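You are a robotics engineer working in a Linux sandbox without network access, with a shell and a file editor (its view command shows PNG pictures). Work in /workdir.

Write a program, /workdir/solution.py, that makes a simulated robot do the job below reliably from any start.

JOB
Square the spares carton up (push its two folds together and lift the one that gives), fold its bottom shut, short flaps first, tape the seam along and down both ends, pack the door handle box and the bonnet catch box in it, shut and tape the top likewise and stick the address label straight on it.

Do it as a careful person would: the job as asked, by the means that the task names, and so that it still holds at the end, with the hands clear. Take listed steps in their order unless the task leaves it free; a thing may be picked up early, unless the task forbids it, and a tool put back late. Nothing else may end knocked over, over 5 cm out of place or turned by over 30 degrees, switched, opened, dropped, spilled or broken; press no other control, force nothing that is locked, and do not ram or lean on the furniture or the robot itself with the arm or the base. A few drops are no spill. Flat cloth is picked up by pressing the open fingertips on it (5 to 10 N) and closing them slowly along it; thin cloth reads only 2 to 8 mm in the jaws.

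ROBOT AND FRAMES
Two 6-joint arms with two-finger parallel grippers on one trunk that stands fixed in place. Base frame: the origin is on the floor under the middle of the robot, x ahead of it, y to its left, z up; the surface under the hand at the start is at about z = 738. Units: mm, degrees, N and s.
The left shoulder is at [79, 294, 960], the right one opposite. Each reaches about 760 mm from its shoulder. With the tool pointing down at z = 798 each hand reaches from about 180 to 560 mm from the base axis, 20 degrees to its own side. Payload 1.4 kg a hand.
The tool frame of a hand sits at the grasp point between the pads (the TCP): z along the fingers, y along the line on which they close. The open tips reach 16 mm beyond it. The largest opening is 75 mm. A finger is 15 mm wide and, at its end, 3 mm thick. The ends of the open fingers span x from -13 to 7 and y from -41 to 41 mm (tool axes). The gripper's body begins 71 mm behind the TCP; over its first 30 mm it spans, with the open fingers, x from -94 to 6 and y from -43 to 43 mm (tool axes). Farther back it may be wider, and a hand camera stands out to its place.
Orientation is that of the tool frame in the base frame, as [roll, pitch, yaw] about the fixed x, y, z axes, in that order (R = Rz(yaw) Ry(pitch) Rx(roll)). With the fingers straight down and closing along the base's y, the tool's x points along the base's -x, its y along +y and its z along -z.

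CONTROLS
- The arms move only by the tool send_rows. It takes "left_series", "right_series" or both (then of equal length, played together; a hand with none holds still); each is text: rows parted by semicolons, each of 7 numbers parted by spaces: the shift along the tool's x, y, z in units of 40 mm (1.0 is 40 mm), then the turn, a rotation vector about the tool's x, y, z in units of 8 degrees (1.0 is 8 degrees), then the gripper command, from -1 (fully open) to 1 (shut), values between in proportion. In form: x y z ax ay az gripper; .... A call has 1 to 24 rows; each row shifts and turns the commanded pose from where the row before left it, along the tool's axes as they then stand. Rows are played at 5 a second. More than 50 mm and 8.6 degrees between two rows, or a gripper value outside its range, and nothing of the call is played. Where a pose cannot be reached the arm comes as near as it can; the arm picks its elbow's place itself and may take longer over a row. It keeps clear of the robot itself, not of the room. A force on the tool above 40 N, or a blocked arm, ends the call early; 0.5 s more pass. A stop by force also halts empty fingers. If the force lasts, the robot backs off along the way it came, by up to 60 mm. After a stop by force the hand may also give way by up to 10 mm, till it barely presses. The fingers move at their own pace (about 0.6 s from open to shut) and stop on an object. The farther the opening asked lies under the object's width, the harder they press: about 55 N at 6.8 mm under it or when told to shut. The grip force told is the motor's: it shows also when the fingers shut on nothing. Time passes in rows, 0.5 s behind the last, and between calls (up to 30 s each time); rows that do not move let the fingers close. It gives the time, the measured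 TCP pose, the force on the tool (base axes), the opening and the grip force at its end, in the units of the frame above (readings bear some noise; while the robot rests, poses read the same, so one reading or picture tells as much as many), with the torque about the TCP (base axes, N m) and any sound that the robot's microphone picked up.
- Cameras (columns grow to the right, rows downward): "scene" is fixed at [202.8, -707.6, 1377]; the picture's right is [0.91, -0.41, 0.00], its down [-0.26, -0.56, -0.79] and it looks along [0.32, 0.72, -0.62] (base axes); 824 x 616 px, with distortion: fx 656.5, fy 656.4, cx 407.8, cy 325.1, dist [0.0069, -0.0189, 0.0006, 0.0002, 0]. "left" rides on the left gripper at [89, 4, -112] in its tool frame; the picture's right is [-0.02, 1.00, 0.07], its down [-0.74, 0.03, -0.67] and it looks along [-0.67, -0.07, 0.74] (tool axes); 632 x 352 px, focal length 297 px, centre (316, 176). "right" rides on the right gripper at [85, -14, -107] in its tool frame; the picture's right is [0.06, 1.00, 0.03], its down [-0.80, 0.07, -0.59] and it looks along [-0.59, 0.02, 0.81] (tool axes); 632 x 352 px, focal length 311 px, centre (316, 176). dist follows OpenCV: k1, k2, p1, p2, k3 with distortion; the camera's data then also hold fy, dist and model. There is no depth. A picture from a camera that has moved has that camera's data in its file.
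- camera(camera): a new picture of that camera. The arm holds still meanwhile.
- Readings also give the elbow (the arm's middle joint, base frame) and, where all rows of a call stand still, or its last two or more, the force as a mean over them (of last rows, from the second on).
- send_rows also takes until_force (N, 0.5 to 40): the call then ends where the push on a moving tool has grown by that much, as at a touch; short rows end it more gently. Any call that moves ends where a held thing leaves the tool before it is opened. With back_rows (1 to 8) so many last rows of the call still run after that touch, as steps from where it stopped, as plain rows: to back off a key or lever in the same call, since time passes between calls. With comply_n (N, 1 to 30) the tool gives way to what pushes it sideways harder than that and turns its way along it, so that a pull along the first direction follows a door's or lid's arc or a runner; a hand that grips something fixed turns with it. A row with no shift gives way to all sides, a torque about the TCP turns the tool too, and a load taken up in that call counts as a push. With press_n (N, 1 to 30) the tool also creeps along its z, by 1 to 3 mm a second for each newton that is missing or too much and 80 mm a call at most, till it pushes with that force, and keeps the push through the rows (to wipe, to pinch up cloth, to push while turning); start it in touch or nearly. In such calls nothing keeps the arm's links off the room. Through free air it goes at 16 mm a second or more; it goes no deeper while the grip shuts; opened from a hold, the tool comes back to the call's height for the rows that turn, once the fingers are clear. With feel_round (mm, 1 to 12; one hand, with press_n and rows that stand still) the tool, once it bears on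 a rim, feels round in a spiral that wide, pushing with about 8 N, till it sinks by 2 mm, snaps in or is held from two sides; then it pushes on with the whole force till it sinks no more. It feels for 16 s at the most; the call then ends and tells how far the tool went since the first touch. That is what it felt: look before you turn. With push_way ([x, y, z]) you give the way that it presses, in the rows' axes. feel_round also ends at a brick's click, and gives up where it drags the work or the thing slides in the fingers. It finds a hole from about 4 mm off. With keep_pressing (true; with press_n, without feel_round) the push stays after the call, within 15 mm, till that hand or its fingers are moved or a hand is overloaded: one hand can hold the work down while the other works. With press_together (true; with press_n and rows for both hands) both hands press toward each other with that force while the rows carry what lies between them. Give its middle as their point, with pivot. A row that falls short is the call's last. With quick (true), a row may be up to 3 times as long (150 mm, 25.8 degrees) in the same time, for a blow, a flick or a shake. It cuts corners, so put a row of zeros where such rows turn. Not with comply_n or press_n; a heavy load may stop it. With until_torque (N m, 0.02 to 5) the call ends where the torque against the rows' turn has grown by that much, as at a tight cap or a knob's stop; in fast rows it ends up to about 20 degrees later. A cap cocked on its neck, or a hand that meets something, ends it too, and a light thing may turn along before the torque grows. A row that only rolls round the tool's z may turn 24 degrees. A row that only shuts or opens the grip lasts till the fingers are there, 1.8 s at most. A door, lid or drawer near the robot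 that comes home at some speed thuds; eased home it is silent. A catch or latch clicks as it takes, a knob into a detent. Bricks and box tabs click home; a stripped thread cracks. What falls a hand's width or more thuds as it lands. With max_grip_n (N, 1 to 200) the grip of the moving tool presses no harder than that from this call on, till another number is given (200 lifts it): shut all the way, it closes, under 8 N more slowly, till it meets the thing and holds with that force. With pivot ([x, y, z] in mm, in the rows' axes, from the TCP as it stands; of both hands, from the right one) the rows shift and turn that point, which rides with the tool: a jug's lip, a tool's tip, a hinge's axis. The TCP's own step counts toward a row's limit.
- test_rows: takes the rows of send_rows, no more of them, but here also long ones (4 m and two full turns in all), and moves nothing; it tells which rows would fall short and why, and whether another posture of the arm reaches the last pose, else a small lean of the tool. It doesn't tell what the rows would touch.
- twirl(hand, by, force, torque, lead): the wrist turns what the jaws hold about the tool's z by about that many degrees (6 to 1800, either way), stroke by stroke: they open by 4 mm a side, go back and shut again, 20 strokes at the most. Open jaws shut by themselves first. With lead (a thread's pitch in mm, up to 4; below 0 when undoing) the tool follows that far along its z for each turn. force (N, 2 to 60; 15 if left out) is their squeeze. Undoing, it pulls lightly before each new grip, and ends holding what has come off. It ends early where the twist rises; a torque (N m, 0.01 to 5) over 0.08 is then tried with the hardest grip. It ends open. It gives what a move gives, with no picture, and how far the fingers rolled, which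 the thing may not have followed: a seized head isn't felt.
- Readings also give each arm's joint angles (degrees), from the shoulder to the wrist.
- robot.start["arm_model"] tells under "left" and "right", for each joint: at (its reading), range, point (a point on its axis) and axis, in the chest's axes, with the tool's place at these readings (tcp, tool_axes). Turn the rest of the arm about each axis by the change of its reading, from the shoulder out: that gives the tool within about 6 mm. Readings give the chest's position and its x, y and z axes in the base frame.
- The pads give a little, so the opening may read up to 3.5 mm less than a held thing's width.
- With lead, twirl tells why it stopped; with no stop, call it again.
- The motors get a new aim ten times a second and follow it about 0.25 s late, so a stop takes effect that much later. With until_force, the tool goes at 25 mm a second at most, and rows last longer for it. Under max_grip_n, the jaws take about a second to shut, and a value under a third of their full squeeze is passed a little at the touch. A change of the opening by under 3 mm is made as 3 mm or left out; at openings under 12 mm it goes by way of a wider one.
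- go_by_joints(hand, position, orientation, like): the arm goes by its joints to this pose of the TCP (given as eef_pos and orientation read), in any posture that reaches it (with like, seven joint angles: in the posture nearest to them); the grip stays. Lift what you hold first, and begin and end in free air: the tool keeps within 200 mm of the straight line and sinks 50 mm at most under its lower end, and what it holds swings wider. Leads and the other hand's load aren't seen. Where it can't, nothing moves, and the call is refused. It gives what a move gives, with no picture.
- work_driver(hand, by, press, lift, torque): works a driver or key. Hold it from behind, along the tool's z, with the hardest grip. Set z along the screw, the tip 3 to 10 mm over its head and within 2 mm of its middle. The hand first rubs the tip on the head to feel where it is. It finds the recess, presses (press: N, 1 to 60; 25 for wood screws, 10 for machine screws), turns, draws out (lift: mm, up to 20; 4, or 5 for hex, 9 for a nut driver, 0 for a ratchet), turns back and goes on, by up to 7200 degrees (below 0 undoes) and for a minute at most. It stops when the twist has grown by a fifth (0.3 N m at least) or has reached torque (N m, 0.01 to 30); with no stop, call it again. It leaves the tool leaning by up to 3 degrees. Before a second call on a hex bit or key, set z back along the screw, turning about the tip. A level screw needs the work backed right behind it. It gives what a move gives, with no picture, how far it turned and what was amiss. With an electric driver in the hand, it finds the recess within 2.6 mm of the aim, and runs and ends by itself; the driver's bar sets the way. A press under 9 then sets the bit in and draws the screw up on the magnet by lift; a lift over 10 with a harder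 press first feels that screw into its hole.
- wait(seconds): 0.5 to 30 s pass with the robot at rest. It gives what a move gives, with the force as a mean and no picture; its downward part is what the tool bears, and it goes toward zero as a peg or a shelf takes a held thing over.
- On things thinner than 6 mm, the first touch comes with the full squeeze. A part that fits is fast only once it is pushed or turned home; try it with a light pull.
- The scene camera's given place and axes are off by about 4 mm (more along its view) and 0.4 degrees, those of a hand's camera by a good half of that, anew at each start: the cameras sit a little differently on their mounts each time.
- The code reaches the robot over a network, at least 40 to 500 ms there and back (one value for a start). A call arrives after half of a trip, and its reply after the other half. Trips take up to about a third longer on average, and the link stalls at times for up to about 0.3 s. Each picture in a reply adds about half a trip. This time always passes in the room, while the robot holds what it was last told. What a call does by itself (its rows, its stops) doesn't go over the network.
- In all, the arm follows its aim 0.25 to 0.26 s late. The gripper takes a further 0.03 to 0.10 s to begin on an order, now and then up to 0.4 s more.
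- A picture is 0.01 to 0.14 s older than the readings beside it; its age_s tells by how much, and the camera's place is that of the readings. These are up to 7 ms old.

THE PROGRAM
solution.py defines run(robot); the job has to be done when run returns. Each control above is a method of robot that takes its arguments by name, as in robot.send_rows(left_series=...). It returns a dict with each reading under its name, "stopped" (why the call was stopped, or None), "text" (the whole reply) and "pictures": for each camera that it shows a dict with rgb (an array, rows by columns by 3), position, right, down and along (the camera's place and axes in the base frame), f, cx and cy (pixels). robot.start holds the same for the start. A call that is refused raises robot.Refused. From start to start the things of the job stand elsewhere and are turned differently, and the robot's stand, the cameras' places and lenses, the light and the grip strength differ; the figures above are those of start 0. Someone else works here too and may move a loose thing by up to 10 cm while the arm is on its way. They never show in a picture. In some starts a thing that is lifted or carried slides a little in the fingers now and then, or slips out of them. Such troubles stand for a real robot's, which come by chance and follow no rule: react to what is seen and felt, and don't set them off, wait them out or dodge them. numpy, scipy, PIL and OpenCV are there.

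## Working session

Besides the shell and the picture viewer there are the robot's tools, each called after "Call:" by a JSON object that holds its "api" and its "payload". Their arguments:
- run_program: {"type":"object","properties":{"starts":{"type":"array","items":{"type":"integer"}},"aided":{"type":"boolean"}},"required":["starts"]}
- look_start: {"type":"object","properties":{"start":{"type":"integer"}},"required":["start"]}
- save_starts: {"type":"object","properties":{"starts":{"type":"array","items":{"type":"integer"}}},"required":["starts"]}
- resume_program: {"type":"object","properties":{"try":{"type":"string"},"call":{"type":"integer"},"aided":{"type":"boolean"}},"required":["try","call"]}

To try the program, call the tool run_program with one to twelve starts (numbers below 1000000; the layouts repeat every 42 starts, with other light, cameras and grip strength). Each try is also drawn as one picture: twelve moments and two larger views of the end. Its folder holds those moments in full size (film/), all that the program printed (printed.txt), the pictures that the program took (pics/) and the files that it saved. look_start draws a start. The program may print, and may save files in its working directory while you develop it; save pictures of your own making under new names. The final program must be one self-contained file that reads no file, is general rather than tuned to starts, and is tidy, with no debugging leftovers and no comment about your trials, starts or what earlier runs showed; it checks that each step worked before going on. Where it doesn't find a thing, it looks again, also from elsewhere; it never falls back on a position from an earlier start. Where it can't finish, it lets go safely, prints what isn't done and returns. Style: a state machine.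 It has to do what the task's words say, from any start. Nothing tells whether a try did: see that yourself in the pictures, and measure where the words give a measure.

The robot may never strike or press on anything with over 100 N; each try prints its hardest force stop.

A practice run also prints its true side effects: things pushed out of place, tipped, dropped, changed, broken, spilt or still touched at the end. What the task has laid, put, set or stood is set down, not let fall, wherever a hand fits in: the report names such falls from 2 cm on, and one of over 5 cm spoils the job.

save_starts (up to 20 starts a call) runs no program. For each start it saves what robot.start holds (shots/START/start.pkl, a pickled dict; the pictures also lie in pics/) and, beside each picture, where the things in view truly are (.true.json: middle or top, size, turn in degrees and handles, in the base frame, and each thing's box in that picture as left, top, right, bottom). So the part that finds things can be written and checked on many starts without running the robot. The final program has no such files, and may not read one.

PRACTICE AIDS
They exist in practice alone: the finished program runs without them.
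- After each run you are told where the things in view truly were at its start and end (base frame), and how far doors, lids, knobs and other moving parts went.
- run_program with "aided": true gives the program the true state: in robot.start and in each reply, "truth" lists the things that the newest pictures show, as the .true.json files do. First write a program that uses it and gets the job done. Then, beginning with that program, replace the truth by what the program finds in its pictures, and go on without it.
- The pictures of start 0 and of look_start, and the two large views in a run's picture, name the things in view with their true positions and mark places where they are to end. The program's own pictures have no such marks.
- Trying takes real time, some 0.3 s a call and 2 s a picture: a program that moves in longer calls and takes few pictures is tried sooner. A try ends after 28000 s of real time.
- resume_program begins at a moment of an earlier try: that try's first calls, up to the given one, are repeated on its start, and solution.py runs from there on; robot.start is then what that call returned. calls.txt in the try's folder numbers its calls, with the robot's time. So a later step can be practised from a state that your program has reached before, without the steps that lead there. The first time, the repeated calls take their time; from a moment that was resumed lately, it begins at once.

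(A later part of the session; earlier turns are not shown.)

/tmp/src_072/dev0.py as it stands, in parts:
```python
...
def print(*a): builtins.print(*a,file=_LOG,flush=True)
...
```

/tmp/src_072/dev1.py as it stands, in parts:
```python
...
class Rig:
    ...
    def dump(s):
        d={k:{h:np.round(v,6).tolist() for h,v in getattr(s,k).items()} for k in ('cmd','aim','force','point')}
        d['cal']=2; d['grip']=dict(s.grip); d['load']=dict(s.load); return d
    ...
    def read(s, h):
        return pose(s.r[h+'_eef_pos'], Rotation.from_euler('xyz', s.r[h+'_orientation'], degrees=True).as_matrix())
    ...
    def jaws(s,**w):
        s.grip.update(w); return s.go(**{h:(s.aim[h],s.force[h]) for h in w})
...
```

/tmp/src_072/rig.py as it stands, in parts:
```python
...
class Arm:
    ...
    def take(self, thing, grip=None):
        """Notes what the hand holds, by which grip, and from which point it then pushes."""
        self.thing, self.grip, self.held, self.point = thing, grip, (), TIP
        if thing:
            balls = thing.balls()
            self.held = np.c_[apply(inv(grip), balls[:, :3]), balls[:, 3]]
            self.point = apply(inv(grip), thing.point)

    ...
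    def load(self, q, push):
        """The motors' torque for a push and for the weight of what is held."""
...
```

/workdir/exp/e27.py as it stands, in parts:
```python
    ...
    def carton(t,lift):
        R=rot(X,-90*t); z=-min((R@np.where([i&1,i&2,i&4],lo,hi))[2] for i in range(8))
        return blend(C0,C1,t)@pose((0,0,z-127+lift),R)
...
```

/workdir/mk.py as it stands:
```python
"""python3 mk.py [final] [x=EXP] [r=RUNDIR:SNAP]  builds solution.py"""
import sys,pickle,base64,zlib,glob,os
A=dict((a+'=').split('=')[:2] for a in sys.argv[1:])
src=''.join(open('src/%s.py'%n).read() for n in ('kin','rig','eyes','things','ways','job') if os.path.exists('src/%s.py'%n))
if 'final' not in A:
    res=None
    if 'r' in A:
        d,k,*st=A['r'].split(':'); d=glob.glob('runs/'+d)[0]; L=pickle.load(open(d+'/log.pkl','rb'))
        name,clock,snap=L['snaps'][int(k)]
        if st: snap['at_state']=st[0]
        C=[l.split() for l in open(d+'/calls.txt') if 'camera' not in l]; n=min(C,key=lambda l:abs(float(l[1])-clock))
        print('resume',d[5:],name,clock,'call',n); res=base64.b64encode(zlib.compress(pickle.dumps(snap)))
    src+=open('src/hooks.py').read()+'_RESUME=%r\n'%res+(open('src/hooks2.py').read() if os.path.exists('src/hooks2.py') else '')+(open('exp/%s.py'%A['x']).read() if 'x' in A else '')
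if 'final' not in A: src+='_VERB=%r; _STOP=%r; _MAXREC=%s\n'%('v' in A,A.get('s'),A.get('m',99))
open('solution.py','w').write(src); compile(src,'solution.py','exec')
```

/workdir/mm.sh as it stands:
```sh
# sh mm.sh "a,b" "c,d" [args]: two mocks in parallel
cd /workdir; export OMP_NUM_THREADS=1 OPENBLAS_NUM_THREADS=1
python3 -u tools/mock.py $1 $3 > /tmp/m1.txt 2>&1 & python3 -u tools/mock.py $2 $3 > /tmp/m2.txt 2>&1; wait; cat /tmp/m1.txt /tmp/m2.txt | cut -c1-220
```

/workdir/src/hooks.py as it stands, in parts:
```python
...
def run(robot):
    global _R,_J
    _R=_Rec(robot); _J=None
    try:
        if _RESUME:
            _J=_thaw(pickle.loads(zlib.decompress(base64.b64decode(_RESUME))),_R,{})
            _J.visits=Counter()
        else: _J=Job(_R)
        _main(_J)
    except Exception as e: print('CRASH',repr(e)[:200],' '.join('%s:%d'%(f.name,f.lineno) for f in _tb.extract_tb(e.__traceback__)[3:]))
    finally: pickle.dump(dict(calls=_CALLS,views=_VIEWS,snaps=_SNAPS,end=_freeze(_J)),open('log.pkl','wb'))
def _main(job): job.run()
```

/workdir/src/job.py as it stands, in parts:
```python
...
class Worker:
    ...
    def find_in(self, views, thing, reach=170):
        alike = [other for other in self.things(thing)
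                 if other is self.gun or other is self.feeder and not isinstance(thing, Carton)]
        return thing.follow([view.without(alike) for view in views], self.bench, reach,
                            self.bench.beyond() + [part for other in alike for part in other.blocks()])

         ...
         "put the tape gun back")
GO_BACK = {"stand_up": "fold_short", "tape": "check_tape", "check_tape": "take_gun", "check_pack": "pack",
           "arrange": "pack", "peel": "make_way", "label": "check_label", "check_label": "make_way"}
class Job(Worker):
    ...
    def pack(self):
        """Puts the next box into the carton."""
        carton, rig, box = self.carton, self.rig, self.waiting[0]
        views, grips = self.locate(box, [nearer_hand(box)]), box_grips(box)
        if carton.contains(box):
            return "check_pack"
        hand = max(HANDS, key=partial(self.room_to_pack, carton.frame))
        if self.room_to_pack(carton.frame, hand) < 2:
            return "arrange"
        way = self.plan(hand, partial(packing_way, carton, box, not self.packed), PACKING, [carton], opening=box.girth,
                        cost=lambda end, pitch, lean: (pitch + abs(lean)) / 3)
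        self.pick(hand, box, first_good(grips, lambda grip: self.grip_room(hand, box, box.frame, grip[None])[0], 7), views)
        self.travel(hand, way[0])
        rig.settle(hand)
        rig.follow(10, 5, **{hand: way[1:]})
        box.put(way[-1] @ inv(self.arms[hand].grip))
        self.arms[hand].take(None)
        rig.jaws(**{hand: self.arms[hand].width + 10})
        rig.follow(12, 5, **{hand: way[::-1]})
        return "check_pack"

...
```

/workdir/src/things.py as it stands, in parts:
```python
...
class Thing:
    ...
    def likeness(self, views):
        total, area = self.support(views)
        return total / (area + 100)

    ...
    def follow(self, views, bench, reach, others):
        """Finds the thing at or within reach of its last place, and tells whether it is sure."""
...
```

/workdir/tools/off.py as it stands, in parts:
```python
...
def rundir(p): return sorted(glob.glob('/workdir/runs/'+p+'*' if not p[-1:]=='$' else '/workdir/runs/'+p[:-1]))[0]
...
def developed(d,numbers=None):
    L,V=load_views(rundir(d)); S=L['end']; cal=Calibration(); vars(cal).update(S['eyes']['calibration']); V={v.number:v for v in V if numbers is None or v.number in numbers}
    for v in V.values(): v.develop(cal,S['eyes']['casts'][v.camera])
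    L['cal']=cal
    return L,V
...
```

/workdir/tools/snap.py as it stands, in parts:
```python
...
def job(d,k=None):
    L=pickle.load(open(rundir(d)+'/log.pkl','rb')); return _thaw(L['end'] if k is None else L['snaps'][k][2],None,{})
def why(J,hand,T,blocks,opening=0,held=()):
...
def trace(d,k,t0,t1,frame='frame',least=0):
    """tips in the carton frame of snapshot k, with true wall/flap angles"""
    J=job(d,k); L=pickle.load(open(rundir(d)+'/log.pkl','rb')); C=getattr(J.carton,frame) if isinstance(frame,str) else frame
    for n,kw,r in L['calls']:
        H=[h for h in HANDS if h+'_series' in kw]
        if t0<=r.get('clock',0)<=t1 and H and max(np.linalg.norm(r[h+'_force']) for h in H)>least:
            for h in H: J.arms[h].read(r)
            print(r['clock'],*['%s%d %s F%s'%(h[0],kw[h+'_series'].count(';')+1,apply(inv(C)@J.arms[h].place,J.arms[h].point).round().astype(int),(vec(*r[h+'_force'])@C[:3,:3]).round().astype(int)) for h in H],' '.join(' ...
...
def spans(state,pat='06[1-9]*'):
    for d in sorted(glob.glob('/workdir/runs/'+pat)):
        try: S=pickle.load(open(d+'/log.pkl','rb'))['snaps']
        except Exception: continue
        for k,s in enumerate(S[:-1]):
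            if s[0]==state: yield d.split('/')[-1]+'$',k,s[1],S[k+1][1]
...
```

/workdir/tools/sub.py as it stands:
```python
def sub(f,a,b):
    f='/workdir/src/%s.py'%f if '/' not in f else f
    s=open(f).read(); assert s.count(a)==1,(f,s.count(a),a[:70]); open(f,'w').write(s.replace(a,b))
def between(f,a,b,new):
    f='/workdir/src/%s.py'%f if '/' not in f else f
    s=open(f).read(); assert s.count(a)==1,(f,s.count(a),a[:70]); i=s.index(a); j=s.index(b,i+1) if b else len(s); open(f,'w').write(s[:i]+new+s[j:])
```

```bash
cd /workdir && sed -n 56,95p runs/072_start22/out.txt | cut -c1-130; cat > /tmp/d.py <<'EOF'
exec(open('/workdir/tools/snap.py').read())
for d,k,t0,t1 in spans('pack','072*'):
    L=pickle.load(open(rundir(d)+'/log.pkl','rb'))
    if L['snaps'][k+1][0]=='check_pack':
        print(d,k); trace(d,k,t1-24,t1)
EOF
python3 /tmp/d.py
```

```text
13 pack t1046 cpu123
  see door h #95 (609 58 -89) err [-3 -4  0] 0.7  0.43
14 arrange t1051 cpu123
  see carton #98 (408 -230 -50) err [ 3 -5  3] 0.7 skew 92/92 rblf 6/1 3/1 0/-0 0/1 0.95
  see door h #99 (608 59 -90) err [-4 -3  0] 0.4  0.47
  see door h #100 (552 81 -78) err [-4 -3  0] -0.6  0.51
  see door h #101 (560 77 -76) err [ 5 -7  0] 1.3  0.35
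  see door h #101 (560 78 -75) err [ 4 -5  0] 1.9  0.34
15 pack t1158 cpu133
  see door h #102 (438 46 -81) err [-2 -5  0] 0.6  0.43
  see door h #103 (436 52 -81) err [-4  0  0] 0.8  0.42
  see door h #103 (437 50 -81) err [-3 -2  0] 0.6  0.42
16 check_pack t1207 cpu134
  see carton #106 (419 -222 -51) err [11  2  3] -0.1 skew 95/92 rblf 0/0 12/1 -3/0 3/1 0.67
  see door h #106 (461 -198 133) err [11  3 11] 1.5  0.45
17 pack t1225 cpu141
  see bonnet #107 (564 210 134) err [-4 -3  0] 0.2  0.43
18 arrange t1232 cpu142
  see carton #110 (350 -70 -52) err [6 1 2] -1.0 skew 90/92 rblf 3/1 9/1 3/0 0/1 0.74
19 pack t1282 cpu152
  see bonnet #111 (562 209 134) err [-6 -4  0] -0.2  0.31
  see bonnet #112 (623 199 136) err [8 6 0] 1.7  0.67
pack: the bonnet catch box is no longer where it was
20 recover t1299 cpu153
  see carton #115 (346 -74 -51) err [ 2 -3  2] 0.3 skew 92/92 rblf -3/1 3/1 0/0 -3/1 0.78
  see carton #115 (370 -46 -51) err [26 25 26] 0.8 skew 94/92 rblf 3/1 -6/1 18/0 24/1 0.75
21 pack t1331 cpu166
  see bonnet #116 (610 191 135) err [-5 -2  0] 0.6  0.44
22 arrange t1337 cpu166
  see carton #119 (347 -232 -49) err [ 3 -3  3] 1.2 skew 92/92 rblf 3/1 3/1 0/0 0/1 0.87
  see bonnet #120 (613 190 132) err [-2 -3  0] -1.9  0.61
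  see bonnet #121 (624 191 136) err [ 9 -2  0] 1.8  0.39
  see bonnet #121 (623 191 135) err [ 8 -2  0] 1.3  0.39
23 pack t1428 cpu176
  see bonnet #122 (451 28 140) err [-2 -4  0] 0.6  0.46
  see bonnet #123 (447 30 139) err [-5 -2  0] -0.1  0.45
  see bonnet #123 (448 29 139) err [-4 -2  0] -0.3  0.45
24 check_pack t1479 cpu177
  see carton #126 (347 -234 -50) err [ 3 -5  3] 0.5 skew 92/92 rblf 3/1 3/1 0/0 0/1 0.50
  see bonnet #126 (333 -261 -49) err [ 0 -3  9] 0.5 tilt 3 0.35
072_start15$ 14
1026.5 r1 [-195  -77   11] F[0 0 0] lw87  
1027.3 r1 [-195  -77   11] F[0 0 1] lw87  
1029.5 r8 [-194  -78   67] F[ 0  0 -2] lw87  
1034.8 r22 [ -7   5 234] F[ 0 -1 -2] lw87  
1035.5 r1 [ -8   4 234] F[ 1 -2 -2] lw87  
1041.0 r24 [17 47 34] F[ 0  0 -2] lw87  
1041.9 r1 [17 47 35] F[ 1 -1  0] lw87  
1047.2 r23 [ -5   3 233] F[-1  0  0] lw87  
072_start15$ 18
1120.2 l1 [-119  158   13] F[-1  0  0] lw87  
1122.7 l1 [-119  157   13] F[0 0 0] lw87  
1123.5 l1 [-119  157   13] F[0 0 0] lw87  
1125.7 l8 [-121  157   70] F[ 2  1 -2] lw87  
1129.6 l15 [ -2  -1 235] F[ 2  0 -1] lw87  
1130.4 l1 [ -2  -1 234] F[-2  0 -3] lw87  
1135.8 l24 [ 18 -29  35] F[-1  0 -1] lw87  
1136.6 l1 [ 17 -31  27] F[ 0  0 -1] lw87  
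1137.5 l1 [ 18 -32  28] F[0 0 0] lw87  
1142.6 l22 [ -3  -1 231] F[2 0 0] lw87  
072_start22$ 15
1184.3 r8 [-203  200   62] F[ 0 -4 -2] lw88  
1190.6 r24 [-14  16 233] F[ 1  1 -2] lw88  
1191.7 r1 [ -8   2 232] F[-1  1 -2] lw88  
1193.0 r1 [ -8   4 236] F[ 1  1 -2] lw88  
1198.7 r24 [16 45 38] F[ 1  0 -2] lw88  
1200.1 r1 [16 45 38] F[-1  0  0] lw88  
1205.6 r23 [ -9   5 236] F[ 0 -1 -1] lw88  
072_start22$ 23
1460.5 r24 [-11  66 248] F[ 0  2 -1] lw88  
1462.9 r8 [ -8   4 237] F[ 1  0 -1] lw88  
1463.9 r1 [ -7   4 237] F[ 1  0 -2] lw88  
1469.6 r24 [ 18 -27  38] F[ 0  0 -2] lw88  
1471.4 r1 [ 19 -29  31] F[ 0  0 -1] lw88  
1472.6 r1 [ 19 -29  31] F[1 0 0] lw88  
1477.8 r22 [ -5   4 234] F[0 1 0] lw88  
```

```bash
cd /workdir && cat > /tmp/e.py <<'EOF'
exec(open('/workdir/tools/sub.py').read())
sub('job','''        rig.follow(10, 5, **{hand: way[1:]})
''','''        rig.follow(10, 5, **{hand: way[1:-1] + [(way[-1], -3.5 * Z)]})
''')
sub('job','''        self.arms[hand].take(None)
        rig.jaws(**{hand: self.arms[hand].width + 10})''','''        self.arms[hand].take(None)
        self.arms[hand].push = -2 * Z
        rig.jaws(**{hand: self.arms[hand].width + 10})''')
sub('hooks','''    finally: pickle.dump(''','''    finally: print('peak MB',__import__('resource').getrusage(0).ru_maxrss//1024); pickle.dump(''')
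EOF
python3 /tmp/e.py; sh mm.sh 15 3 2>&1 | cut -c1-200; python3 mk.py m=3; cat > /tmp/d.py <<'EOF'
exec(open('/workdir/tools/snap.py').read())
J=job('072_start22$',17); L,V=developed('072_start22$',[104,105,106]); V=list(V.values())
t=time.time(); print(J.find_in(V,J.carton),J.carton.x,J.carton.y,J.carton.back,J.carton.likeness(V),time.time()-t)
EOF
python3 /tmp/d.py
```

```text
15 ok None t1385 calls 641 pics 109 cpu 59 lay_outs 3
3 ok None t1368 calls 636 pics 105 cpu 63 lay_outs 2
True 419.0834905715259 -221.86358984538757 12.0 0.6781368416853918 6.3397135734558105
```

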